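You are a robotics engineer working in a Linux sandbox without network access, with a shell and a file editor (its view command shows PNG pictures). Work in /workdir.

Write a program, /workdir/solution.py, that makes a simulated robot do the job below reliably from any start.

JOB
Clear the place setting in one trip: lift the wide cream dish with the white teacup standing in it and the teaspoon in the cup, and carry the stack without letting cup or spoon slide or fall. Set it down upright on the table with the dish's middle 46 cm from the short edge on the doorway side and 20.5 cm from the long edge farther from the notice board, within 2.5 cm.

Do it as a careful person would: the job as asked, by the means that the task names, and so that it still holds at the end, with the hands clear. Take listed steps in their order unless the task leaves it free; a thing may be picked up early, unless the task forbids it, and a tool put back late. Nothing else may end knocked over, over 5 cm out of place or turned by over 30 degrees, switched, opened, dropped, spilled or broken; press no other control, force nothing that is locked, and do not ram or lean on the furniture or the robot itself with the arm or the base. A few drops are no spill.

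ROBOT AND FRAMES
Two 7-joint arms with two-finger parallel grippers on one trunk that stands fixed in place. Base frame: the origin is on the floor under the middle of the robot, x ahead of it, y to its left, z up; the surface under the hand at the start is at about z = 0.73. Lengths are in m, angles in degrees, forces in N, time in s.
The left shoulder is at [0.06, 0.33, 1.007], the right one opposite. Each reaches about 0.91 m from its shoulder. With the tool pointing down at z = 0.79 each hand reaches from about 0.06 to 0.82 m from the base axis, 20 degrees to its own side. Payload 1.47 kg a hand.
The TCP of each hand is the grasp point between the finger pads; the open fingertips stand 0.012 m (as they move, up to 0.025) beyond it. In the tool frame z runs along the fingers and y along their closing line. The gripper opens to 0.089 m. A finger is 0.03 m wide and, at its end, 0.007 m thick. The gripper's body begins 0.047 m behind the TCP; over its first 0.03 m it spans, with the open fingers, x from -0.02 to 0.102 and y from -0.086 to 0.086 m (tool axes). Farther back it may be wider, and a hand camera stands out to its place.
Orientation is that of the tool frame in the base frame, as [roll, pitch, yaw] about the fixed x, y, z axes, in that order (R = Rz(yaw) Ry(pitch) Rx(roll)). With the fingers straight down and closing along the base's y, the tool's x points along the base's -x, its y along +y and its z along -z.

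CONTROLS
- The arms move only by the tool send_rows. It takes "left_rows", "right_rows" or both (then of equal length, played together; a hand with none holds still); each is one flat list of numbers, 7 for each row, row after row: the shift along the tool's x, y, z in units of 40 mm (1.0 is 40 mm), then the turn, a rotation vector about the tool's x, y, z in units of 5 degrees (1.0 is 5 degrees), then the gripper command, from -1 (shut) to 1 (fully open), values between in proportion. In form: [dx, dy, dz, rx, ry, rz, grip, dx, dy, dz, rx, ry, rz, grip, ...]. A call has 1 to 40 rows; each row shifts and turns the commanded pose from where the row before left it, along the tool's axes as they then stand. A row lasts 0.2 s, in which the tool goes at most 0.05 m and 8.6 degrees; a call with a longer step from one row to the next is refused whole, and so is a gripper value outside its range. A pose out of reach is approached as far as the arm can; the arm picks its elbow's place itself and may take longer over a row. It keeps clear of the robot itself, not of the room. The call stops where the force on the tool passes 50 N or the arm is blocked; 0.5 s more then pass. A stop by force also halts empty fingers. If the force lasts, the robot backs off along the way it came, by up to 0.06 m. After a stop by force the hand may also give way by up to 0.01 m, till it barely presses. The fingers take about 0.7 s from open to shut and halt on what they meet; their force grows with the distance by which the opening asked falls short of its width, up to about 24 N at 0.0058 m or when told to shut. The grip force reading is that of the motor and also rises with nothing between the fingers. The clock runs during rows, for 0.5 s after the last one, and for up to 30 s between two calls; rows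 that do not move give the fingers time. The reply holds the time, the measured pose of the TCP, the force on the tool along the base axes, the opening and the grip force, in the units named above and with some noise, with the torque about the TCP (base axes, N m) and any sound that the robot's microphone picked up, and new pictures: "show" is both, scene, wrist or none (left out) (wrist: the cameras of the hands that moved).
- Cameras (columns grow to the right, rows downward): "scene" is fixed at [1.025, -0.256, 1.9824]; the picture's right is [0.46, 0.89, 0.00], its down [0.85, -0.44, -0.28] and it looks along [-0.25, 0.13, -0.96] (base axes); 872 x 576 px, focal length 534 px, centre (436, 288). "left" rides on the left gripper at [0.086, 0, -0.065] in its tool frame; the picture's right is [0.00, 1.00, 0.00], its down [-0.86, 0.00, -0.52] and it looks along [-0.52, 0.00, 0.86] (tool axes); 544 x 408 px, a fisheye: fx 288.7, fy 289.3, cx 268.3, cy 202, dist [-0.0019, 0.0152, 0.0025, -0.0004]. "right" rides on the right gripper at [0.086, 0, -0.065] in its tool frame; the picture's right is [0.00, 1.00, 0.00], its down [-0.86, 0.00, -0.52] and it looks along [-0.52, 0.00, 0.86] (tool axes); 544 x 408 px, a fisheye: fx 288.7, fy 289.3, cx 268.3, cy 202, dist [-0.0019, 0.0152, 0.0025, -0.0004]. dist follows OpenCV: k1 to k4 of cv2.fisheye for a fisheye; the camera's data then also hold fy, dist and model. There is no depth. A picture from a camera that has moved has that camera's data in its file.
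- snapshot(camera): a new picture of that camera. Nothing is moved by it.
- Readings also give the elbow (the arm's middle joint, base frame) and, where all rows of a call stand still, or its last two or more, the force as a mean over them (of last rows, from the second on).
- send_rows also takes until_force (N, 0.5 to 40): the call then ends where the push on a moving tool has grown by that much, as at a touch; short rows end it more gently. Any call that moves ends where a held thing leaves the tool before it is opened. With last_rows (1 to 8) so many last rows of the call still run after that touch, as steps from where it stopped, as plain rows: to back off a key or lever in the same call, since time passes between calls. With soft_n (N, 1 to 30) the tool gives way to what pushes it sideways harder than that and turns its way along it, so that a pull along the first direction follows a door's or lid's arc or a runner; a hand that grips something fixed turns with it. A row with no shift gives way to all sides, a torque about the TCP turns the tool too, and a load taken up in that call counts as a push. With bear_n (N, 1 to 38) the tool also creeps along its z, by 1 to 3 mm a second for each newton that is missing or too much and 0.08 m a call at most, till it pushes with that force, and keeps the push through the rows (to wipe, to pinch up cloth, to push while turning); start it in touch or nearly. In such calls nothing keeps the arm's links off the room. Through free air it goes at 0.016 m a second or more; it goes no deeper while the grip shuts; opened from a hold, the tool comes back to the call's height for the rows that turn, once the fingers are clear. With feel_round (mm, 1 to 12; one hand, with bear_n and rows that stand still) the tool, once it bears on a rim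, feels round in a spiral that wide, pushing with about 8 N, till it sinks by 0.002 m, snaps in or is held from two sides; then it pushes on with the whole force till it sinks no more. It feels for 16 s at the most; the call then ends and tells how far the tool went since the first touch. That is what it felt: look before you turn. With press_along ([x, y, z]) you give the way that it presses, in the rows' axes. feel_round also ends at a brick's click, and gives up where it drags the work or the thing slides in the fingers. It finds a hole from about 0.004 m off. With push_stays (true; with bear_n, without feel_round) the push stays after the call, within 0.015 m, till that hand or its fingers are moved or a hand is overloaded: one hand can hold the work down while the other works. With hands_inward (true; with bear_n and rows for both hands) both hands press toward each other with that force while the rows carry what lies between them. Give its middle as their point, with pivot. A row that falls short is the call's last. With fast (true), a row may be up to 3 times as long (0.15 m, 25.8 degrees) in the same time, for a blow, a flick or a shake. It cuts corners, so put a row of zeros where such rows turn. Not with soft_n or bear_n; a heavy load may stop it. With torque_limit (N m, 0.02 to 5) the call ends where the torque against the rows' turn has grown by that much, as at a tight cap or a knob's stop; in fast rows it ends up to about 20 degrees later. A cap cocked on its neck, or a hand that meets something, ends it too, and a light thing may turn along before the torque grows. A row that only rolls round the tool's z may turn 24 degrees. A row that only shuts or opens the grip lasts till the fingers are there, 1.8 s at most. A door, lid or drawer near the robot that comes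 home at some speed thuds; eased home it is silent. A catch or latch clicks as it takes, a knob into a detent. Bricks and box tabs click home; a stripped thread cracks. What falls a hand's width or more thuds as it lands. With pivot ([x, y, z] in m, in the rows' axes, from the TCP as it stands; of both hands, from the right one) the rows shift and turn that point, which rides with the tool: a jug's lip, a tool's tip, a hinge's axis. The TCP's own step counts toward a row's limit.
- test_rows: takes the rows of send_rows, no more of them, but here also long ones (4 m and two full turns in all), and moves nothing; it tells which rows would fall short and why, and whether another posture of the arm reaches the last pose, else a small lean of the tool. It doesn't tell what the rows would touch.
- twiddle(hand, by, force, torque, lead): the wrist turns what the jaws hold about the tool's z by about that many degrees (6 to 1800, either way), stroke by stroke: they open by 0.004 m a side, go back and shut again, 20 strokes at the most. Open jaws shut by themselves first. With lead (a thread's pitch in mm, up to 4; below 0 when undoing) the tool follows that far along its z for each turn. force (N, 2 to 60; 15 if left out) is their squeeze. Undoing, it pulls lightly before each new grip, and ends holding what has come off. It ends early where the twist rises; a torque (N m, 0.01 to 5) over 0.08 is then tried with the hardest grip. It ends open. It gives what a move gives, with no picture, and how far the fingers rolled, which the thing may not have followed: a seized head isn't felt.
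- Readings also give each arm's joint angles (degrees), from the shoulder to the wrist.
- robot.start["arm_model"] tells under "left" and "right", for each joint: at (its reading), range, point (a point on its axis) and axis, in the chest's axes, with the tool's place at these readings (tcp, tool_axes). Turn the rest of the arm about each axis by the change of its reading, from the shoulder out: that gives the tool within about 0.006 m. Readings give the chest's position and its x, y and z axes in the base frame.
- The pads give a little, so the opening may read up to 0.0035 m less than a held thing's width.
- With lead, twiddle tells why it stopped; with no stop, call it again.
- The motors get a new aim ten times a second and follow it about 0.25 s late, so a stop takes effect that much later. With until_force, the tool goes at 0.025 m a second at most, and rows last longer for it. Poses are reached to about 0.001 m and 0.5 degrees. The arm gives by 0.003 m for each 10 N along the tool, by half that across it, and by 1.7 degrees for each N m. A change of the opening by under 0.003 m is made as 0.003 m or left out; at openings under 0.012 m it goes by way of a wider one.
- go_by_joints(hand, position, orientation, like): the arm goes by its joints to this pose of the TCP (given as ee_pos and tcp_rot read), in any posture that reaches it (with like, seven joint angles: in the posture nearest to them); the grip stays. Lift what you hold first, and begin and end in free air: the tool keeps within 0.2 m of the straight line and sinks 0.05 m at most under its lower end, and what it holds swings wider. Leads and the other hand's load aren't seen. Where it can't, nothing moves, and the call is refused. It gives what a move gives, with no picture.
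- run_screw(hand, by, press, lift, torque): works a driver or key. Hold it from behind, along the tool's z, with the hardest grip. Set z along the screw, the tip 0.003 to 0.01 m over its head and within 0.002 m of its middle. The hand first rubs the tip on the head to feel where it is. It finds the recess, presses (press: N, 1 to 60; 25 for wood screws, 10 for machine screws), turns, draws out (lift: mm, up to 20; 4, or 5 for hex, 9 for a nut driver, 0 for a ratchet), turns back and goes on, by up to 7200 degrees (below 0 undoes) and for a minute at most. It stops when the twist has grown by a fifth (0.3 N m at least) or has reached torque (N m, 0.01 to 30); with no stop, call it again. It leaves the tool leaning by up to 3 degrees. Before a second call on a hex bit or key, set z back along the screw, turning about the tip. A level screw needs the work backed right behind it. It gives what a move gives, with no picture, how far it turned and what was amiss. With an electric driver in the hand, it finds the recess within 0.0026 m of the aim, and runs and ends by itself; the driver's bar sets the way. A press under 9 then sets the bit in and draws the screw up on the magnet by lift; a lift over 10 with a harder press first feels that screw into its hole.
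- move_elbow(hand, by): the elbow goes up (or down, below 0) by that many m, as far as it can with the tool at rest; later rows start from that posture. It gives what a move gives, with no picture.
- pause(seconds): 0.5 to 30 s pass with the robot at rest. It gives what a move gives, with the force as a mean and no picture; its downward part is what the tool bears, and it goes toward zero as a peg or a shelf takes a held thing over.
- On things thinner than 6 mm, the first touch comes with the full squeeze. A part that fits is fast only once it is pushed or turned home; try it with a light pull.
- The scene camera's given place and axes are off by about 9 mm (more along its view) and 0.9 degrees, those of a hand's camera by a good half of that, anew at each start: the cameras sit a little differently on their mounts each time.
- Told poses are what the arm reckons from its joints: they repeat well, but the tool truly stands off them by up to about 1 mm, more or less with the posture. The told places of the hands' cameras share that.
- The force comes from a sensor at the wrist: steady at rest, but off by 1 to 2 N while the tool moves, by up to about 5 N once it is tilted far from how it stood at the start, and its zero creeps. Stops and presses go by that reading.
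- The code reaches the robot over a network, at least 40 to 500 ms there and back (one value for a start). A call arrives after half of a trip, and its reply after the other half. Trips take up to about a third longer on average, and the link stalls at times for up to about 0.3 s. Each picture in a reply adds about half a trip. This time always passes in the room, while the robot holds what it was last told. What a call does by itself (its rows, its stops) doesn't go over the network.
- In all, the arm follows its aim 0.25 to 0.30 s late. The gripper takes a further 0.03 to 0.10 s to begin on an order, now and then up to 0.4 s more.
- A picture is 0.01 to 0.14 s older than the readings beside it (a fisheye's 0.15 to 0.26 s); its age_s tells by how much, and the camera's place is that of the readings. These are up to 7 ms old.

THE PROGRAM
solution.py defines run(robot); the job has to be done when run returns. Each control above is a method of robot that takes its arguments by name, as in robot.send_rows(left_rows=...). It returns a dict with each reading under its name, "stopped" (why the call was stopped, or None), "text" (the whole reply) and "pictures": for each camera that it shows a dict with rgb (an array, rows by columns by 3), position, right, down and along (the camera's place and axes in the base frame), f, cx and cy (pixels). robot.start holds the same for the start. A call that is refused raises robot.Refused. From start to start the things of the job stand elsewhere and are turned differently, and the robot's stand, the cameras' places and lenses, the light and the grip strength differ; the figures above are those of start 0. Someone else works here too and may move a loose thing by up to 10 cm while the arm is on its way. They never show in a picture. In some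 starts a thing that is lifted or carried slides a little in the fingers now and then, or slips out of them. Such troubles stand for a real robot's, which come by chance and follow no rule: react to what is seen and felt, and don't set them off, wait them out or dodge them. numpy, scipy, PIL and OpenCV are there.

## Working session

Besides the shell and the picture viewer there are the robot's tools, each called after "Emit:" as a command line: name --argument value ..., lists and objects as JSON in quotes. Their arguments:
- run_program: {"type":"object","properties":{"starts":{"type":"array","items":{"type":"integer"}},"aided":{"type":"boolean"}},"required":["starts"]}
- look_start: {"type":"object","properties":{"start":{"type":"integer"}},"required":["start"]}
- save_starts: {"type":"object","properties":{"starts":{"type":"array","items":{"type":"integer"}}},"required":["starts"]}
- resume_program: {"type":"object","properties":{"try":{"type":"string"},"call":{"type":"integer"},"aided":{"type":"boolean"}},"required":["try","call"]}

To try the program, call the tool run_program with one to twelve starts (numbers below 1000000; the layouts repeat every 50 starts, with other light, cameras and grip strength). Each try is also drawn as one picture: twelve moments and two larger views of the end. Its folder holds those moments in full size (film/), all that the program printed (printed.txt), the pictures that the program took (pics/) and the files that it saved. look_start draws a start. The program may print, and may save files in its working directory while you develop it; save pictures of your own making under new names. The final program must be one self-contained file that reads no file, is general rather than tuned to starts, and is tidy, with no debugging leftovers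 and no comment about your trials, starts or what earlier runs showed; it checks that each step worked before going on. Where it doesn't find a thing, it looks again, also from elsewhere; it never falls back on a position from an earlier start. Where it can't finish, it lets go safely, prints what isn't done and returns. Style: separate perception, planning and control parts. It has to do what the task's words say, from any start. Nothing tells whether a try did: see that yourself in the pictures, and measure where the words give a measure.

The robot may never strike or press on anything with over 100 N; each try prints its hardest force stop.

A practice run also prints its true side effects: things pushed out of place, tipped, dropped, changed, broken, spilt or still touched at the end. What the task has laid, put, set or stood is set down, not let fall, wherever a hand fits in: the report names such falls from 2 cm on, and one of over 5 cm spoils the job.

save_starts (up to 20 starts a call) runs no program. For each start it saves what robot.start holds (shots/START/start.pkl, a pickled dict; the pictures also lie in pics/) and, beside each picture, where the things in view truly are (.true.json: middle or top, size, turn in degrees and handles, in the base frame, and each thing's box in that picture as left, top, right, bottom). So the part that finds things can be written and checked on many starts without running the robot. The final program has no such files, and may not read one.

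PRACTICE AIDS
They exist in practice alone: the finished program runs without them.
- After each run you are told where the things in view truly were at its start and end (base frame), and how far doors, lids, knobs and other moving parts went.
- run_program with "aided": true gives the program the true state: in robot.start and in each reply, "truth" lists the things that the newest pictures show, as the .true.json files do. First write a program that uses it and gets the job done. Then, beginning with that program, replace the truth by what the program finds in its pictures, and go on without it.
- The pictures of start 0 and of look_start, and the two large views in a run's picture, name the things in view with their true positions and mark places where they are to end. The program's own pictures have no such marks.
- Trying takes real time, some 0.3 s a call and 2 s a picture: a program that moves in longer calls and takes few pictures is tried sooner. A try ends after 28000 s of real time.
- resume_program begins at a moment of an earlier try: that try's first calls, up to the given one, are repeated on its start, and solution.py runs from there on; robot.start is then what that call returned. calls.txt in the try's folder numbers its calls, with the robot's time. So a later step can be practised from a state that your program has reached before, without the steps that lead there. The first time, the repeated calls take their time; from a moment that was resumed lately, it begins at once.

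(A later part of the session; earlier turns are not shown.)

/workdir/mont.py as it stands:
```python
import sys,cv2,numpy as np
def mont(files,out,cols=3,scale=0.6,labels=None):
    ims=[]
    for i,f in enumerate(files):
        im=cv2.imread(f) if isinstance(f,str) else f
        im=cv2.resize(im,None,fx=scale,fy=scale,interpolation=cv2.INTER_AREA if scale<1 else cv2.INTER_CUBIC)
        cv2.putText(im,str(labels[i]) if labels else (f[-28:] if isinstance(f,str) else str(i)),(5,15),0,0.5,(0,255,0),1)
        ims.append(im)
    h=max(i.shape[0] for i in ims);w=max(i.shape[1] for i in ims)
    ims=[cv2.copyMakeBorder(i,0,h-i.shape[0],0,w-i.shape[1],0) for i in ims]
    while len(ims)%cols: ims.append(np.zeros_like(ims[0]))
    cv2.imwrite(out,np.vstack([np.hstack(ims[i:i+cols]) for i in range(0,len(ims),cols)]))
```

View /workdir/v/a.png

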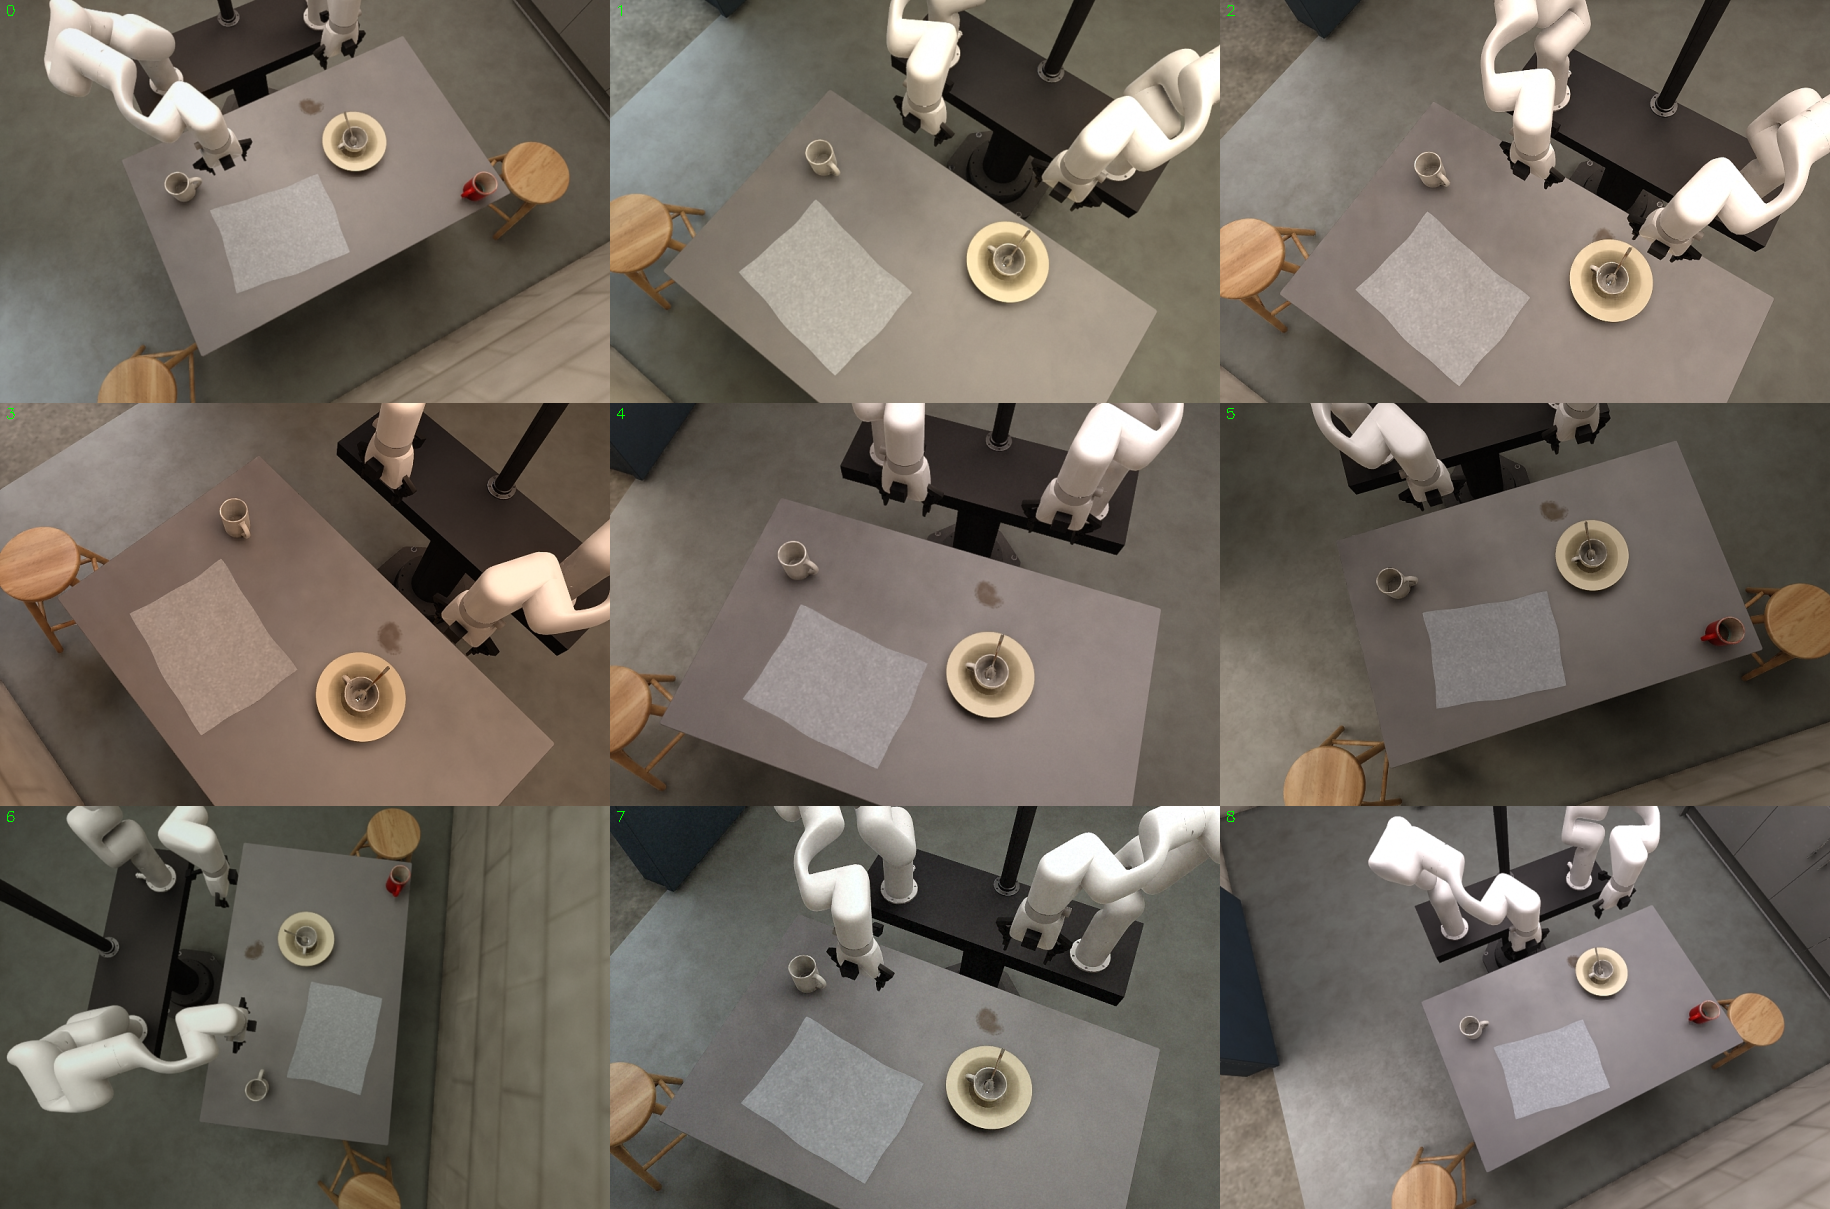

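View /workdir/v/b.png

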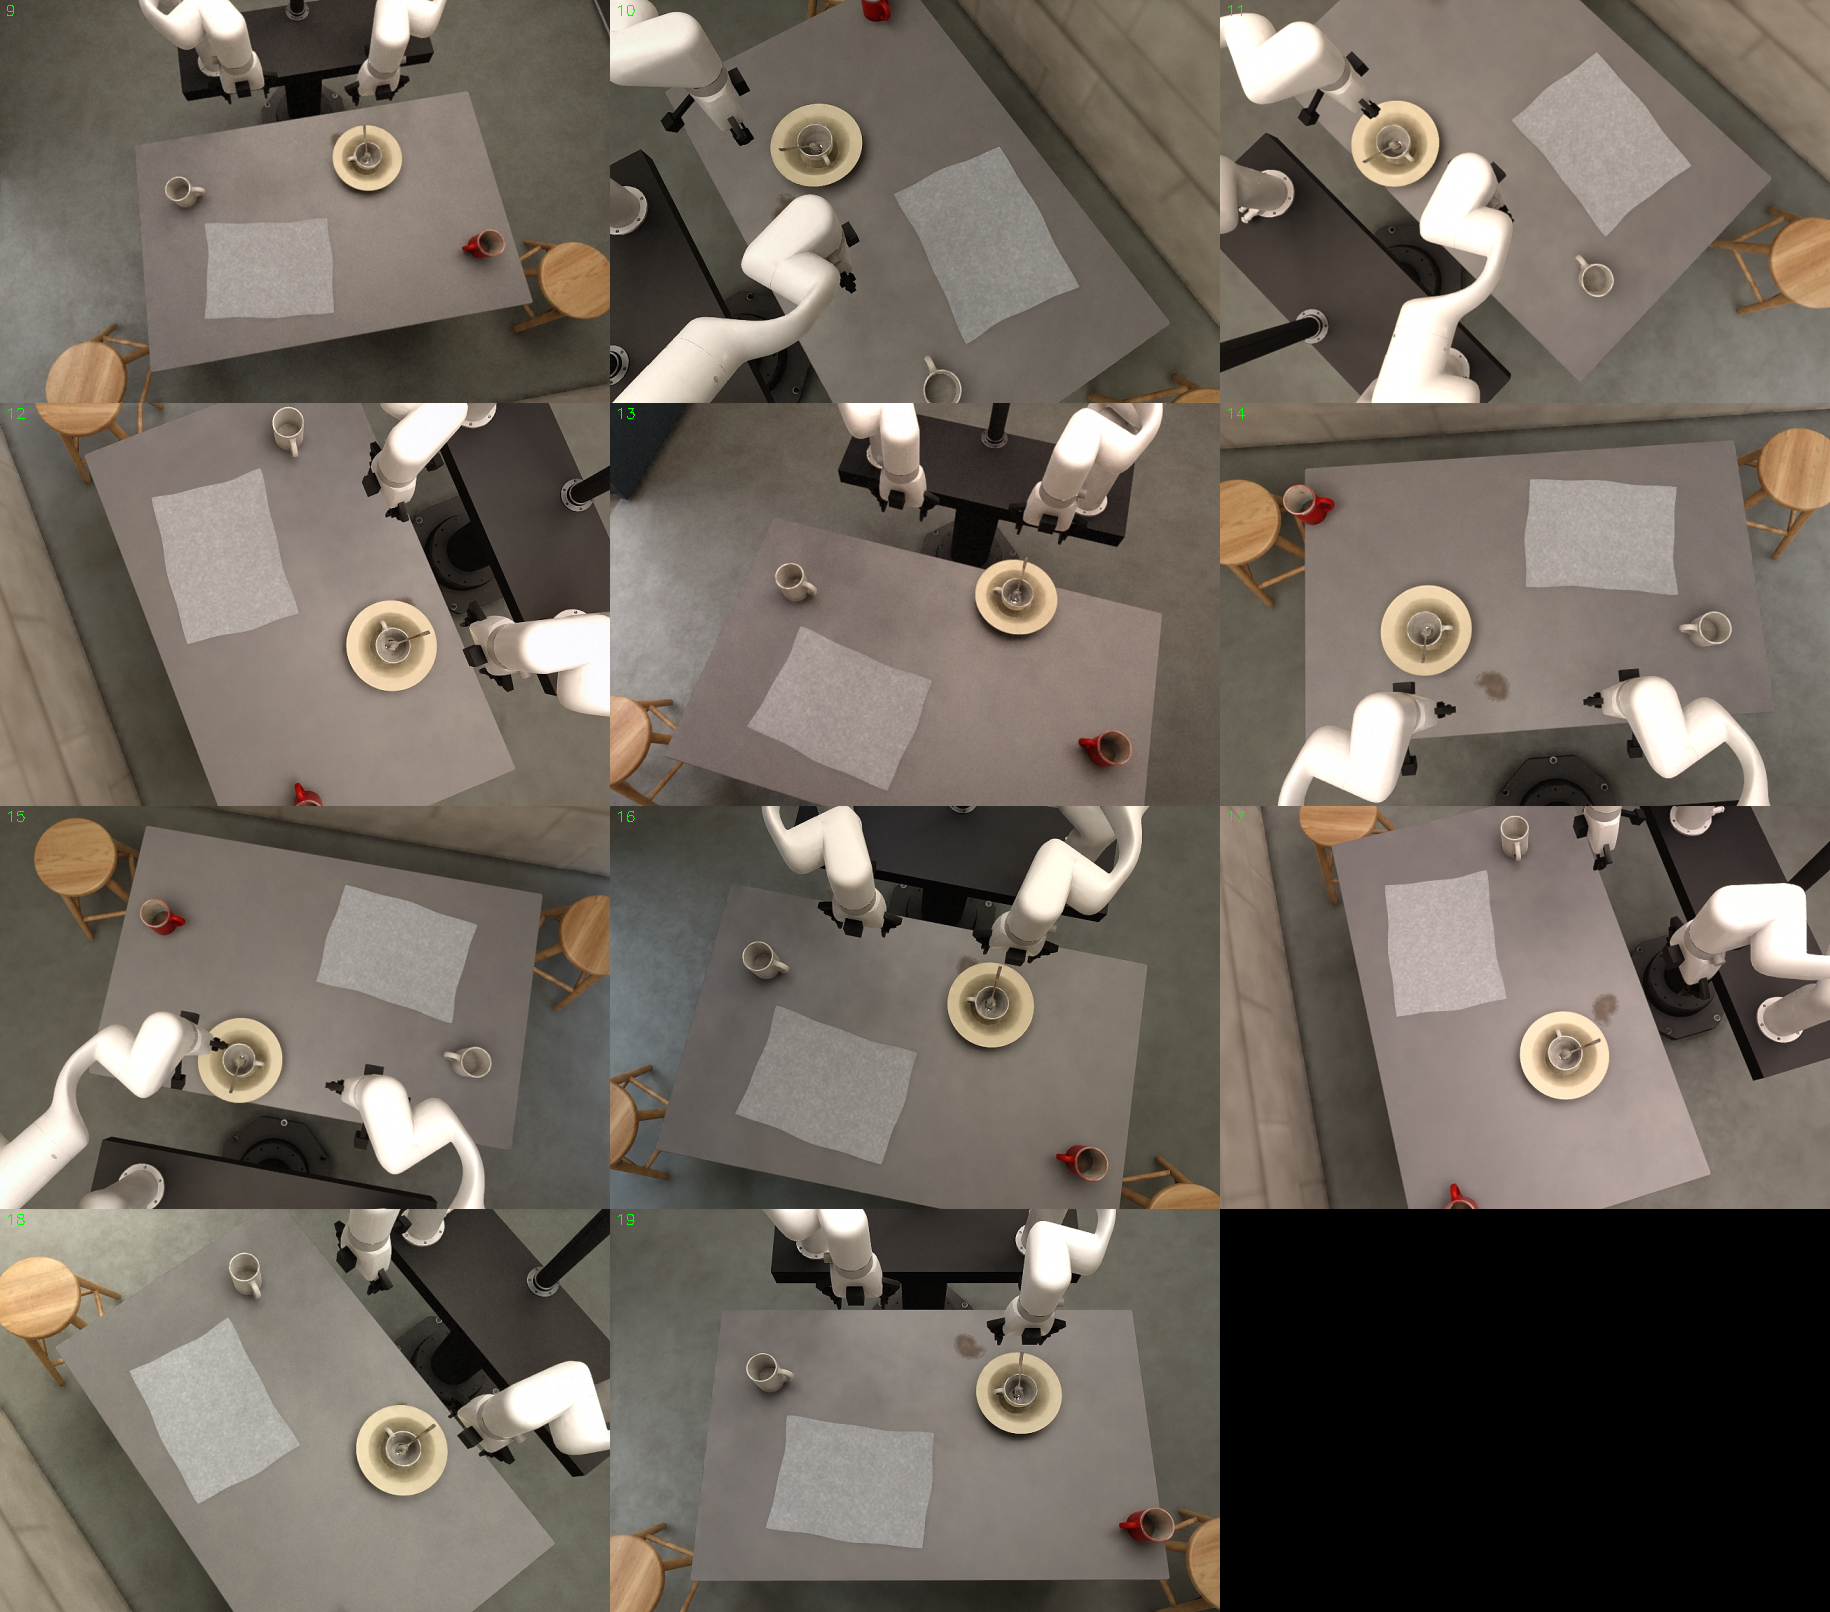

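```bash
cd /workdir; cat > kin.py <<'E'
import numpy as np, pickle
from scipy.spatial.transform import Rotation as Rot
from scipy.optimize import least_squares
S0=pickle.load(open('/workdir/shots/0/start.pkl','rb'))
class Arm:
    def __init__(s,start,hand):
        m=start['arm_model'][hand]
        s.at=np.radians(m['at']); s.rng=np.radians(m['range'])
        s.pt=np.array(m['point'])+start['chest position']; ax=np.array(m['axis']); s.ax=ax/np.linalg.norm(ax,axis=1)[:,None]
        s.tcp=np.array(m['tcp'])+start['chest position']; s.R=Rot.from_matrix(np.array(m['tool_axes']).T).as_matrix()
    def fk(s,q):
        R=np.eye(3);t=np.zeros(3);pts=[];axs=[]
        for i in range(7):
            pts.append(R@s.pt[i]+t);axs.append(R@s.ax[i])
            a=s.ax[i];d=q[i]-s.at[i]
            K=np.array([[0,-a[2],a[1]],[a[2],0,-a[0]],[-a[1],a[0],0]])
            Ri=np.eye(3)+np.sin(d)*K+(1-np.cos(d))*K@K
            t=t+R@(s.pt[i]-Ri@s.pt[i]);R=R@Ri
        return R@s.tcp+t,R@s.R,np.array(pts),np.array(axs)
    def ik(s,p,R,q0,it=100):
        q=np.array(q0,float)
        for _ in range(it):
            P,Q,pts,axs=s.fk(q)
            e=np.r_[p-P,0.3*Rot.from_matrix(R@Q.T).as_rotvec()]
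            if np.linalg.norm(e)<2e-4:break
            J=np.vstack([np.cross(axs,P-pts).T,0.3*axs.T])
            dq=J.T@np.linalg.solve(J@J.T+1e-3*np.eye(6),e)
            dq*=min(1,0.3/np.abs(dq).max())
            q=np.clip(q+dq,s.rng[:,0]+.05,s.rng[:,1]-.05)
        return q,np.linalg.norm(e)
def frame(az,el,roll):
    """tool z points along azimuth az, el degrees below level; roll 0: tool x (camera) up"""
    az,el,roll=np.radians([az,el,roll])
    z=np.array([np.cos(az)*np.cos(el),np.sin(az)*np.cos(el),-np.sin(el)])
    x=np.array([np.cos(az)*np.sin(el),np.sin(az)*np.sin(el),np.cos(el)])
    y=np.cross(z,x)
    return np.c_[x,y,z]@Rot.from_rotvec([0,0,roll]).as_matrix()
E
python3 -c "
from kin import *
np.set_printoptions(precision=3,suppress=True)
for h in ('left','right'):
    a=Arm(S0,h)
    P,R,pts,ax=a.fk(np.zeros(7));print(P,R,pts,ax,sep='\n')
a=Arm(S0,'left')
for roll in (0,90,180,-90):
  q,e=a.ik(np.array([0.61,0.33,0.82]),frame(-90,31,roll),a.at);print(roll,np.degrees(q),e)
a=Arm(S0,'right')
for roll in (0,90,180,-90):
  q,e=a.ik(np.array([0.61,0.03,0.82]),frame(90,31,roll),a.at);print(roll,np.degrees(q),e)
"
cat > solution.py <<'E'
import numpy as np, pickle
from scipy.spatial.transform import Rotation as Rot
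def frame(az,el,roll):
    az,el,roll=np.radians([az,el,roll])
    z=np.array([np.cos(az)*np.cos(el),np.sin(az)*np.cos(el),-np.sin(el)])
    x=np.array([np.cos(az)*np.sin(el),np.sin(az)*np.sin(el),np.cos(el)])
    y=np.cross(z,x)
    return np.c_[x,y,z]@Rot.from_rotvec([0,0,roll]).as_matrix()
class C:
    def __init__(s,robot): s.r=robot; s.st=robot.start; s.g={'left':1,'right':1}; s.log=[]
    def pose(s,h): return np.array(s.st[h+'_ee_pos']),Rot.from_euler('xyz',s.st[h+'_tcp_rot'],degrees=True).as_matrix()
    def move(s,step=0.03,turn=7,show='none',kw={},**T):
        n=1
        for h,(p,R,g) in T.items():
            P,Q=s.pose(h)
            n=max(n,int(np.ceil(np.linalg.norm(p-P)/step)),int(np.ceil(np.degrees(Rot.from_matrix(Q.T@R).magnitude())/turn)))
        a={}
        for h,(p,R,g) in T.items():
            P,Q=s.pose(h); w=Rot.from_matrix(Q.T@R).as_rotvec()/n; rows=[]
            for i in range(n):
                rows+=list(Q.T@(p-P)/n/0.04)+list(np.degrees(w)/5)+[g]; Q=Q@Rot.from_rotvec(w).as_matrix()
            a[h+'_rows']=[float(v) for v in rows]
        if show!='none': a['show']=show
        s.st=s.r.send_rows(**a,**kw); s.log.append(s.st)
        print('---');print(s.st['text'])
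        return s.st
def run(robot):
    c=C(robot)
    d=np.array([t for t in robot.start['truth'] if t['name']=='pasta bowl'][0]['centre']);d[2]=0.73
    c.move(left=(d+[0,0.18,0.25],frame(-90,60,180),1),right=(d+[0,-0.18,0.25],frame(90,60,180),1),show='both')
    c.move(left=(d+[0,0.16,0.15],frame(-90,35,180),1),right=(d+[0,-0.16,0.15],frame(90,35,180),0),show='both')
    c.move(left=(d+[0,0.13,0.11],frame(-90,35,180),1),right=(d+[0,-0.13,0.11],frame(90,35,180),-0.5),show='both',kw=dict(until_force=8))
    c.move(left=(d+[0,0.13,0.085],frame(-90,35,180),1),right=(d+[0,-0.13,0.085],frame(90,35,180),-1),show='both',kw=dict(until_force=8))
    c.move(left=(d+[0,0.2,0.075],frame(-90,35,180),1),right=(d+[0,-0.2,0.075],frame(90,35,180),-1),show='both',kw=dict(until_force=8))
    pickle.dump(c.log,open('log.pkl','wb'))
E
```

```text
[-0.041  0.33   1.889]
[[-1. -0.  0.]
 [ 0. -1.  0.]
 [ 0.  0.  1.]]
[[ 0.06   0.33   1.007]
 [ 0.06   0.33   1.007]
 [ 0.06   0.33   1.3  ]
 [ 0.113  0.33   1.3  ]
 [ 0.035  0.33   1.642]
 [ 0.035  0.33   1.642]
 [-0.041  0.33   1.739]]
[[ 0.  0. -1.]
 [-0.  1.  0.]
 [-0. -0. -1.]
 [ 0.  1.  0.]
 [-0.  0. -1.]
 [ 0.  1.  0.]
 [-0. -0. -1.]]
[-0.041 -0.33   1.889]
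[[-1.  0. -0.]
 [-0. -1. -0.]
 [-0. -0.  1.]]
[[ 0.06  -0.33   1.007]
 [ 0.06  -0.33   1.007]
 [ 0.06  -0.33   1.3  ]
 [ 0.113 -0.33   1.3  ]
 [ 0.035 -0.33   1.642]
 [ 0.035 -0.33   1.642]
 [-0.041 -0.33   1.739]]
[[ 0.  0.  1.]
 [ 0.  1.  0.]
 [-0. -0.  1.]
 [ 0.  1.  0.]
 [-0. -0.  1.]
 [-0.  1.  0.]
 [-0. -0.  1.]]
0 [   3.267   47.639  -31.645   91.63    71.666   95.052 -144.309] 9.839922795658493e-05
90 [ -74.501   96.608   85.758   94.819  -38.637   70.35  -172.135] 0.00033740552305446415
180 [ 101.431 -113.135  -72.78   103.363  -71.642   81.54  -172.135] 0.3788875531996361
-90 [ 152.165  -90.844 -126.692   22.215 -172.135  -90.124 -172.135] 0.13541959831679212
0 [-31.49   73.037  66.577 102.362  -6.076  23.142 -83.233] 1.3968089321098514e-05
90 [-23.126  59.504  55.924 101.069  29.129  26.281 -16.739] 6.754539454067422e-05
180 [ -38.464  115.135   98.849   98.548  -82.969   52.688 -172.135] 0.2522596923710779
-90 [ -36.189   87.581   75.192  100.238  -38.457   28.837 -152.286] 3.687753511215117e-05
```

Emit:
run_program --starts '[0]' --aided true

```text
start 0: the program ran to its end; ended at 8 s after 5 calls; force stops 0; side effects: none; picture: runs/002_start0/film.png
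truly, at the start (base frame, m): pasta bowl middle [0.612, 0.18, 0.752], turned -90.0 degrees; canteen table top top [0.655, 0.0, 0.73], turned -90.0 degrees; teaspoon middle [0.574, 0.18, 0.795], turned 0.0 degrees; mug middle [0.5, -0.42, 0.777], turned 82.0 degrees; teacup middle [0.612, 0.168, 0.767], turned -90.0 degrees; tea towel middle [0.78, -0.199, 0.731], its own corners [[0.601, -0.386, 0.731], [0.901, -0.421, 0.731], [0.951, -0.021, 0.731], [0.652, 0.013, 0.731]], 100% lying open
truly, at the end (base frame, m): pasta bowl middle [0.612, 0.18, 0.752], turned -90.0 degrees; canteen table top top [0.655, 0.0, 0.73], turned -90.0 degrees; teaspoon middle [0.574, 0.18, 0.795], turned 0.0 degrees; teacup middle [0.612, 0.168, 0.767], turned -90.0 degrees; tea towel middle [0.78, -0.199, 0.731], its own corners [[0.601, -0.386, 0.731], [0.901, -0.421, 0.731], [0.951, -0.021, 0.731], [0.652, 0.013, 0.731]], 100% lying open; mug middle [0.5, -0.42, 0.777], turned 82.0 degrees
the tool's z of: [0.0, -350.0]
right joints allow a turn about the tool's z of: [350.0, 0.0]
chest position: [0.0002, 0.0, 1.0068]
chest axes: [[1.0, 0.0, 0.0], [0.0, 1.0, 0.0], [0.0, 0.0, 1.0]]
---
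time_s: 6.8
left_ee_pos: [0.5309, 0.2862, 0.9909]
left_tcp_rot: [-173.7, 17.3, 130.4]
left_wrist_force: [-0.9, 0.3, 0.1]
left_wrist_torque: [-0.04, -0.12, 0.05]
left_grip_width: 0.0888
left_grip_force: 0.0
left_joint angles: [128.2, -111.6, -41.2, 114.1, -87.3, 124.6, -175.3]
left_elbow: [0.2649, 0.534, 0.9361]
left hand out of reach, approached as far as the arm can: row 1 (row 1: joint 7 at its end (1 is at the shoulder); short by 0.024 m and 7.0 degrees)
right_ee_pos: [0.6008, -0.088, 0.9813]
right_tcp_rot: [173.8, 20.8, -123.5]
right_wrist_force: [0.1, 0.3, -0.1]
right_wrist_torque: [-0.04, 0.02, 0.0]
right_grip_width: 0.0
right_grip_force: 18.0
right_joint angles: [-32.4, 97.2, 123.1, 96.4, -89.5, 102.4, -175.2]
right_elbow: [0.3319, -0.451, 0.9988]
right hand out of reach, approached as far as the arm can: row 1 (row 1: joint 7 at its end (1 is at the shoulder); short by 0.026 m and 5.0 degrees)
left joints allow a turn about the tool's z of: [0.0, -350.0]
right joints allow a turn about the tool's z of: [350.0, 0.0]
chest position: [0.0002, 0.0, 1.0068]
chest axes: [[1.0, 0.0, 0.0], [0.0, 1.0, 0.0], [0.0, 0.0, 1.0]]
---
time_s: 8.0
left_ee_pos: [0.5309, 0.2853, 0.99]
left_tcp_rot: [-173.5, 17.4, 130.4]
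left_wrist_force: [-0.2, 0.1, -0.8]
left_wrist_torque: [-0.06, -0.05, 0.03]
left_grip_width: 0.0888
left_grip_force: 0.2
left_joint angles: [132.9, -115.3, -36.3, 114.1, -91.0, 129.5, -175.2]
left_elbow: [0.275, 0.5161, 0.9202]
left hand out of reach, approached as far as the arm can: row 1 (row 1: joint 2, 7 at its end (1 is at the shoulder); short by 0.027 m and 6.0 degrees)
right_ee_pos: [0.6009, -0.0883, 0.9814]
right_tcp_rot: [173.7, 20.8, -123.6]
right_wrist_force: [0.1, 0.1, 0.1]
right_wrist_torque: [-0.03, 0.01, -0.01]
right_grip_width: 0.0
right_grip_force: 18.1
right_joint angles: [-32.4, 97.2, 123.2, 96.4, -89.5, 102.4, -175.2]
right_elbow: [0.3319, -0.451, 0.9988]
right hand out of reach, approached as far as the arm can: row 1 (row 1: joint 7 at its end (1 is at the shoulder); short by 0.024 m and 6.0 degrees)
left joints allow a turn about the tool's z of: [0.0, -350.0]
right joints allow a turn about the tool's z of: [350.0, 0.0]
chest position: [0.0002, -0.0001, 1.0068]
chest axes: [[1.0, 0.0, 0.0], [0.0, 1.0, 0.0001], [0.0, -0.0001, 1.0]]
```

```bash
cd /workdir; ls -R runs/002_start0; cat runs/002_start0/calls.txt | cut -c1-300; head -50 runs/002_start0/printed.txt
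```

```text
runs/002_start0:
calls.txt
film
film.png
log.pkl
pics
printed.txt
solution.py

runs/002_start0/film:
00_0s.png
01_3s.png
02_3s.png
03_4s.png
04_4s.png
05_6s.png
06_6s.png
07_7s.png
08_7s.png
09_8s.png
10_8s.png
11_8s.png

runs/002_start0/pics:
000_left.json
000_left.png
000_right.json
000_right.png
000_scene.json
000_scene.png
001_left.json
001_left.png
001_right.json
001_right.png
001_scene.json
001_scene.png
002_left.json
002_left.png
002_right.json
002_right.png
002_scene.json
002_scene.png
003_left.json
003_left.png
003_right.json
003_right.png
003_scene.json
003_scene.png
004_left.json
004_left.png
004_right.json
004_right.png
004_scene.json
004_scene.png
005_left.json
005_left.png
005_right.json
005_right.png
005_scene.json
005_scene.png
1 2.6 s send_rows
2 4.4 s send_rows
3 5.6 s send_rows
4 6.8 s send_rows
5 8.0 s send_rows
---
time_s: 2.6
left_ee_pos: [0.5308, 0.2855, 0.9894]
left_tcp_rot: [-173.6, 17.3, 130.4]
left_wrist_force: [-1.0, -0.3, 0.2]
left_wrist_torque: [0.04, -0.12, 0.05]
left_grip_width: 0.0888
left_grip_force: 0.1
left_joint angles: [128.4, -111.9, -41.2, 114.1, -87.4, 124.6, -175.3]
left_elbow: [0.2648, 0.5332, 0.9341]
left hand out of reach, approached as far as the arm can: row 9 (row 9: joint 7 at its end (1 is at the shoulder); short by 0.018 m and 7.0 degrees)
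right_ee_pos: [0.6021, -0.0919, 0.9856]
right_tcp_rot: [173.6, 20.1, -124.0]
right_wrist_force: [-0.2, 0.2, -0.5]
right_wrist_torque: [-0.01, -0.04, -0.02]
right_grip_width: 0.0888
right_grip_force: 0.1
right_joint angles: [-36.1, 89.4, 116.5, 95.3, -81.7, 95.9, -175.7]
right_elbow: [0.324, -0.4651, 1.0331]
left joints allow a turn about the tool's z of: [0.0, -350.0]
right joints allow a turn about the tool's z of: [360.0, 0.0]
chest position: [0.0002, -0.0001, 1.0068]
chest axes: [[1.0, -0.0001, 0.0], [0.0001, 1.0, 0.0], [0.0, 0.0, 1.0]]
---
time_s: 4.4
left_ee_pos: [0.5309, 0.2862, 0.991]
left_tcp_rot: [-173.7, 17.3, 130.4]
left_wrist_force: [-0.7, 0.2, 0.2]
left_wrist_torque: [-0.01, -0.1, 0.04]
left_grip_width: 0.0888
left_grip_force: 0.1
left_joint angles: [128.2, -111.6, -41.2, 114.1, -87.3, 124.6, -175.3]
left_elbow: [0.2649, 0.534, 0.9361]
left hand out of reach, approached as far as the arm can: row 1 (row 1: joint 7 at its end (1 is at the shoulder); short by 0.018 m and 7.0 degrees)
right_ee_pos: [0.6013, -0.0893, 0.9833]
right_tcp_rot: [173.8, 20.3, -123.5]
right_wrist_force: [-0.1, 0.2, 0.1]
right_wrist_torque: [-0.03, -0.01, -0.01]
right_grip_width: 0.0445
right_grip_force: 0.1
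right_joint angles: [-31.9, 97.1, 123.7, 95.7, -89.6, 103.4, -175.3]
right_elbow: [0.3331, -0.448, 1.0]
right hand out of reach, approached as far as the arm can: row 1 (row 1: joint 7 at its end (1 is at the shoulder); short by 0.016 m and 5.0 degrees)
left joints allow a turn about the tool's z of: [0.0, -350.0]
right joints allow a turn about the tool's z of: [350.0, 0.0]
chest position: [0.0002, 0.0, 1.0068]
chest axes: [[1.0, 0.0, 0.0], [0.0, 1.0, 0.0], [0.0, 0.0, 1.0]]
---
time_s: 5.6
left_ee_pos: [0.531, 0.2862, 0.991]
```

View /workdir/runs/002_start0/film.png

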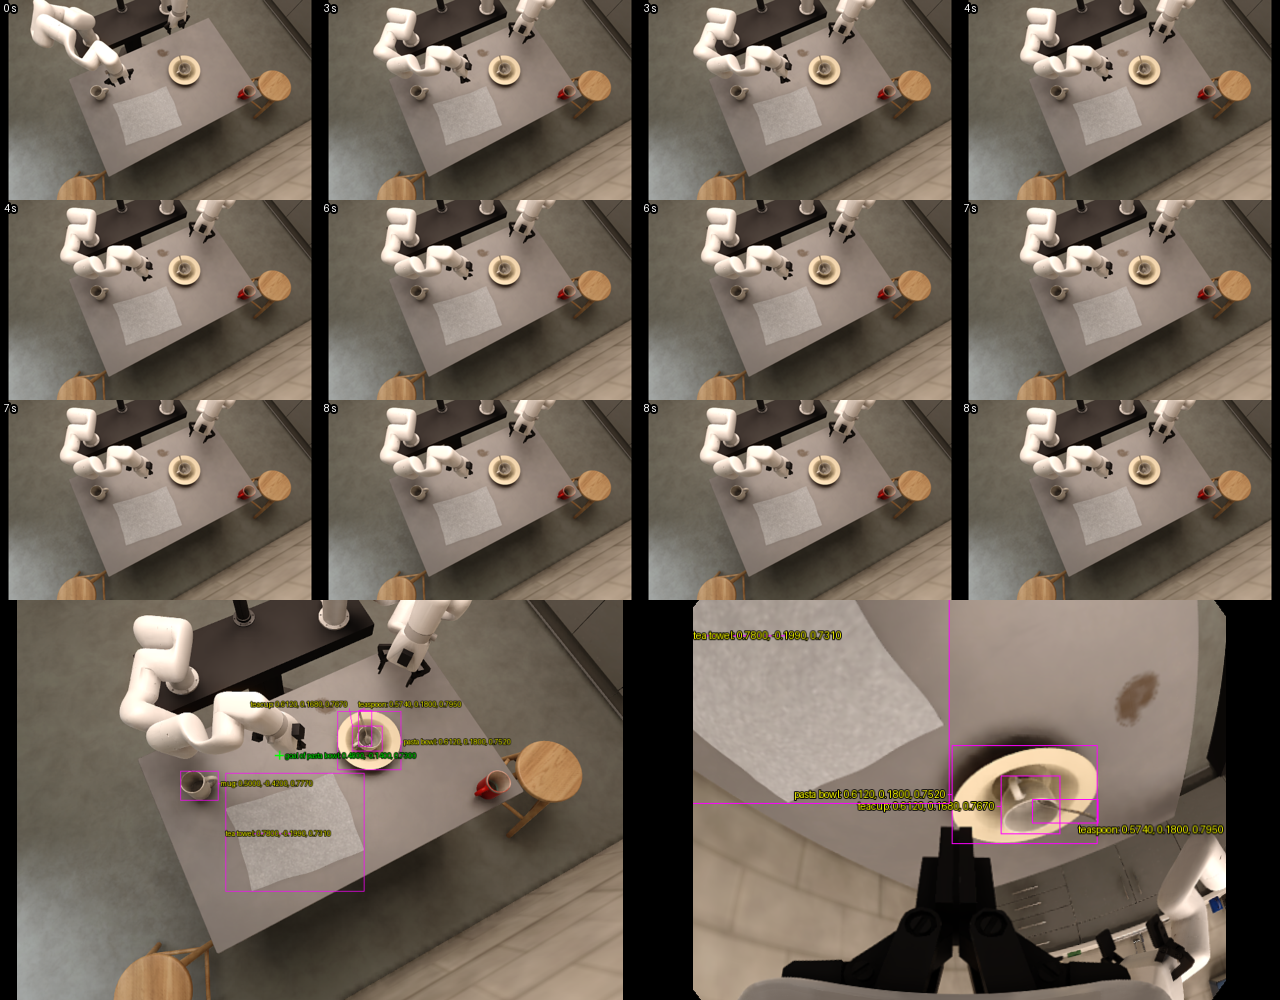

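```bash
cd /workdir; python3 -c "
from kin import *
np.set_printoptions(precision=0,suppress=True)
for h,s in (('left',1),('right',-1)):
 a=Arm(S0,h)
 for roll in (0,90,180,-90):
  for j7 in (-100,0,100):
    q0=a.at.copy();q0[6]=np.radians(j7)
    q,e=a.ik(np.array([0.61,0.18+s*0.18,0.88]),frame(-90*s,35,roll),q0);print(h,roll,np.degrees(q),round(e,4))
"
python3 - <<'E'
s=open('/workdir/solution.py').read()
i=s.index('def run')
s=s[:i]+'''    def joints(s,h,p,R,like=None):
        k=dict(like=like) if like is not None else {}
        s.st=s.r.go_by_joints(hand=h,position=[float(v) for v in p],orientation=[float(v) for v in Rot.from_matrix(R).as_euler('xyz',degrees=True)],**k)
        print('--- joints');print(s.st['text']);s.log.append(s.st)
def run(robot):
    c=C(robot)
    d=np.array([t for t in robot.start['truth'] if t['name']=='pasta bowl'][0]['centre']);d[2]=0.73
    c.joints('left',d+[0,0.18,0.25],frame(-90,45,180),[3,47,-31,91,71,95,40])
    c.joints('right',d+[0,-0.18,0.25],frame(90,45,180),[-31,73,66,102,-6,23,97])
    c.move(left=(d+[0,0.16,0.15],frame(-90,35,180),1),right=(d+[0,-0.16,0.15],frame(90,35,180),0),show='both')
    c.move(left=(d+[0,0.13,0.11],frame(-90,35,180),1),right=(d+[0,-0.13,0.11],frame(90,35,180),-0.5),show='both',kw=dict(until_force=8))
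    c.move(left=(d+[0,0.13,0.085],frame(-90,35,180),1),right=(d+[0,-0.13,0.085],frame(90,35,180),-1),show='both',kw=dict(until_force=8))
    c.move(left=(d+[0,0.2,0.075],frame(-90,35,180),1),right=(d+[0,-0.2,0.075],frame(90,35,180),-1),show='both',kw=dict(until_force=8))
    pickle.dump(c.log,open('log.pkl','wb'))
'''
open('/workdir/solution.py','w').write(s)
E
```

```text
left 0 [   6.   43.  -39.   90.   69.  100. -140.] 0.0
left 0 [  12.   48.  -50.   89.   75.  105. -142.] 0.0
left 0 [105. -79. -98.  94. -24.  71. -87.] 0.0001
left 90 [ -75.   86.   87.   93.  -31.   74. -172.] 0.0005
left 90 [ 105.  -86.  -93.   93.  -31.   74. -172.] 0.0002
left 90 [  4.  42. -37.  90.  67.  98. 130.] 0.0
left 180 [ 109. -113.  -57.  100.  -74.   94. -172.] 0.3462
left 180 [  4.  42. -37.  90.  67.  98.  40.] 0.0
left 180 [  7.  44. -41.  90.  69. 100.  40.] 0.0
left -90 [  4.  42. -37.  90.  67.  98. -50.] 0.0001
left -90 [  7.  44. -40.  90.  69. 100. -50.] 0.0001
left -90 [ 13.  48. -51.  89.  75. 106. -52.] 0.0001
right 0 [-39.  70.  74. 105. -21.  31. -67.] 0.0001
right 0 [-42.  87.  84. 102. -49.  40. -51.] 0.0
right 0 [-42.  96.  90. 101. -60.  47. -45.] 0.0002
right 90 [-32.  55.  64. 105.  13.  30.   0.] 0.0002
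right 90 [-39.  72.  75. 104. -24.  31.  25.] 0.0001
right 90 [-42.  89.  85. 102. -51.  41.  40.] 0.0001
right 180 [ -39.  115.  108.  101.  -84.   65. -172.] 0.2298
right 180 [-33.  57.  65. 105.   9.  29.  93.] 0.0001
right 180 [-40.  74.  76. 104. -27.  32. 117.] 0.0
right -90 [ -42.   86.   83.  102.  -47.   39. -142.] 0.0
right -90 [ -42.   96.   90.  101.  -60.   46. -136.] 0.0
right -90 [-28.  49.  58. 104.  25.  32. 172.] 0.0002
```

Emit:
run_program --starts '[0]' --aided true

```text
start 0: the program ran to its end; ended at 21 s after 6 calls; force stops 0; side effects: none; picture: runs/003_start0/film.png
truly, at the start (base frame, m): pasta bowl middle [0.612, 0.18, 0.752], turned -90.0 degrees; canteen table top top [0.655, 0.0, 0.73], turned -90.0 degrees; teaspoon middle [0.574, 0.18, 0.795], turned 0.0 degrees; mug middle [0.5, -0.42, 0.777], turned 82.0 degrees; teacup middle [0.612, 0.168, 0.767], turned -90.0 degrees; tea towel middle [0.78, -0.199, 0.731], its own corners [[0.601, -0.386, 0.731], [0.901, -0.421, 0.731], [0.951, -0.021, 0.731], [0.652, 0.013, 0.731]], 100% lying open
truly, at the end (base frame, m): pasta bowl middle [0.612, 0.18, 0.752], turned -90.0 degrees; canteen table top top [0.655, 0.0, 0.73], turned -90.0 degrees; teacup middle [0.612, 0.168, 0.767], turned -90.0 degrees; teaspoon middle [0.574, 0.18, 0.795], turned 0.0 degrees; tea towel middle [0.78, -0.199, 0.731], its own corners [[0.601, -0.386, 0.731], [0.901, -0.421, 0.731], [0.951, -0.021, 0.731], [0.652, 0.013, 0.731]], 100% lying open; mug middle [0.962, 0.462, 0.777], turned -90.0 degrees; mug middle [0.5, -0.42, 0.777], turned 82.0 degrees
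e_s: 15.2
left_ee_pos: [0.6113, 0.3101, 0.8393]
left_tcp_rot: [-179.7, 54.8, 90.4]
left_wrist_force: [-0.9, 0.5, -1.1]
left_wrist_torque: [-0.18, -0.09, 0.17]
left_grip_width: 0.0888
left_grip_force: 0.1
left_joint angles: [11.3, 44.2, -37.4, 94.8, 72.0, 93.0, 38.4]
left_elbow: [0.2959, 0.315, 1.1879]
right_ee_pos: [0.6124, 0.0498, 0.8384]
right_tcp_rot: [179.9, 55.0, -90.0]
right_wrist_force: [0.2, 0.1, -0.1]
right_wrist_torque: [0.0, 0.02, 0.01]
right_grip_width: 0.0224
right_grip_force: 0.0
right_joint angles: [-25.3, 65.1, 63.0, 99.9, 0.5, 24.2, 97.9]
right_elbow: [0.329, -0.405, 1.1089]
left joints allow a turn about the tool's z of: [220.0, -130.0]
right joints allow a turn about the tool's z of: [110.0, -310.0]
chest position: [0.0002, 0.0, 1.0068]
chest axes: [[1.0, 0.0, 0.0], [0.0, 1.0, 0.0], [0.0, 0.0, 1.0]]
---
time_s: 17.2
left_ee_pos: [0.6119, 0.3098, 0.8152]
left_tcp_rot: [-179.6, 54.8, 90.4]
left_wrist_force: [-1.2, 0.0, -1.4]
left_wrist_torque: [-0.19, -0.12, 0.2]
left_grip_width: 0.0888
left_grip_force: 0.2
left_joint angles: [10.4, 46.7, -36.1, 94.4, 73.1, 91.7, 36.7]
left_elbow: [0.304, 0.317, 1.177]
right_ee_pos: [0.6121, 0.0499, 0.8154]
right_tcp_rot: [179.9, 55.0, -90.0]
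right_wrist_force: [-0.1, 0.2, -0.1]
right_wrist_torque: [-0.02, 0.0, -0.02]
right_grip_width: 0.0
right_grip_force: 17.8
right_joint angles: [-24.4, 67.4, 61.7, 99.5, 0.3, 22.9, 96.1]
right_elbow: [0.3339, -0.404, 1.097]
left joints allow a turn about the tool's z of: [210.0, -140.0]
right joints allow a turn about the tool's z of: [110.0, -310.0]
chest position: [0.0002, 0.0, 1.0068]
chest axes: [[1.0, 0.0, 0.0], [0.0, 1.0, 0.0], [0.0, 0.0, 1.0]]
---
time_s: 21.0
left_ee_pos: [0.6122, 0.38, 0.8048]
left_tcp_rot: [179.7, 55.1, 89.8]
left_wrist_force: [-1.0, -0.1, -1.1]
left_wrist_torque: [-0.14, -0.1, 0.17]
left_grip_width: 0.0888
left_grip_force: 0.0
left_joint angles: [1.5, 52.4, -36.1, 86.3, 71.0, 97.2, 34.2]
left_elbow: [0.319, 0.3539, 1.1521]
right_ee_pos: [0.6109, -0.02, 0.8057]
right_tcp_rot: [-180.0, 55.0, -90.4]
right_wrist_force: [0.0, 0.0, -0.1]
right_wrist_torque: [0.0, 0.0, -0.01]
right_grip_width: 0.0
right_grip_force: 18.0
right_joint angles: [-35.0, 67.3, 63.0, 105.3, -0.8, 25.3, 92.1]
right_elbow: [0.3161, -0.4518, 1.0979]
left joints allow a turn about the tool's z of: [210.0, -140.0]
right joints allow a turn about the tool's z of: [120.0, -310.0]
chest position: [0.0002, 0.0, 1.0068]
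chest axes: [[1.0, 0.0, 0.0], [0.0, 1.0, 0.0], [0.0, 0.0, 1.0]]
```

```bash
cd /workdir; ls runs/003_start0/pics; python3 -c "
from mont import mont
import glob
mont(sorted(glob.glob('runs/003_start0/pics/00[1-9]_[lr]*.png')),'v/a.png',cols=4,scale=0.9)"
```

```text
000_left.json
000_left.png
000_right.json
000_right.png
000_scene.json
000_scene.png
004_left.json
004_left.png
004_right.json
004_right.png
004_scene.json
004_scene.png
005_left.json
005_left.png
005_right.json
005_right.png
005_scene.json
005_scene.png
006_left.json
006_left.png
006_right.json
006_right.png
006_scene.json
006_scene.png
007_left.json
007_left.png
007_right.json
007_right.png
007_scene.json
007_scene.png
```

View /workdir/v/a.png

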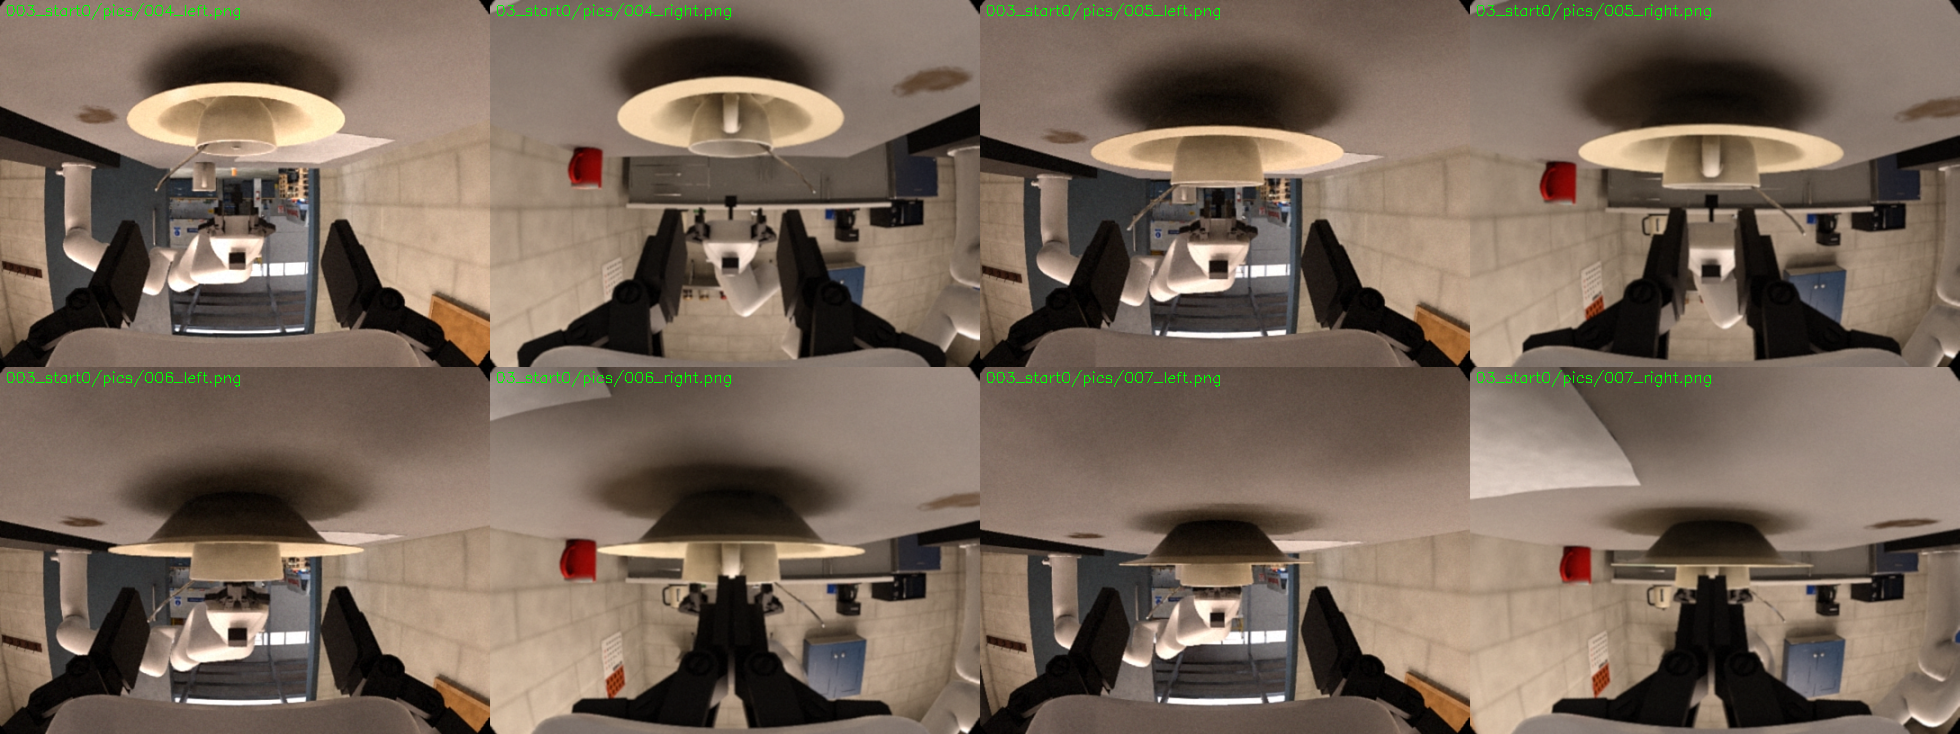

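```bash
cd /workdir; cat > cam.py <<'E'
import numpy as np,cv2,json
def load(path):
    d=json.load(open(path[:-4]+'.json'));d={k:(np.array(v) if isinstance(v,list) else v) for k,v in d.items()}
    d['rgb']=cv2.imread(path)[...,::-1];return d
def project(c,P):
    v=(np.asarray(P)-c['position'])@np.array([c['right'],c['down'],c['along']]).T
    if c.get('model')=='fisheye':
        r=np.hypot(v[...,0],v[...,1])+1e-12;t=np.arctan2(r,v[...,2]);k=c['dist']
        td=t*(1+k[0]*t**2+k[1]*t**4+k[2]*t**6+k[3]*t**8)
        return np.stack([c['cx']+c['f']*td*v[...,0]/r,c['cy']+c['fy']*td*v[...,1]/r],-1)
    return np.stack([c['cx']+c['f']*v[...,0]/v[...,2],c['cy']+c['f']*v[...,1]/v[...,2]],-1)
def rect(c,o,u,v,W,H,res):
    a,b=np.meshgrid(np.arange(W)*res,np.arange(H)*res)
    uv=project(c,np.array(o)+a[...,None]*np.array(u)+b[...,None]*np.array(v)).astype(np.float32)
    return cv2.remap(np.ascontiguousarray(c['rgb']),uv[...,0],uv[...,1],cv2.INTER_CUBIC)
E
python3 -c "
from cam import *
o=[]
for f in ('007_left','007_right','006_left'):
    c=load(f'runs/003_start0/pics/{f}.png');print(c['position'])
    im=rect(c,[0.612-0.15,0.18,0.80],[1,0,0],[0,0,-1],1500,450,0.0002)
    im=(255*(im/255.)**0.6).astype(np.uint8)[...,::-1].copy()
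    for i in range(0,1500,50):
        for j in range(0,450,50): cv2.circle(im,(i,j),1,(0,255,0),-1)
    o.append(im)
cv2.imwrite('v/a.png',np.vstack(o))"
```

```text
[0.6119 0.4819 0.7706]
[ 0.6098 -0.1234  0.7713]
[0.6111 0.4116 0.7816]
```

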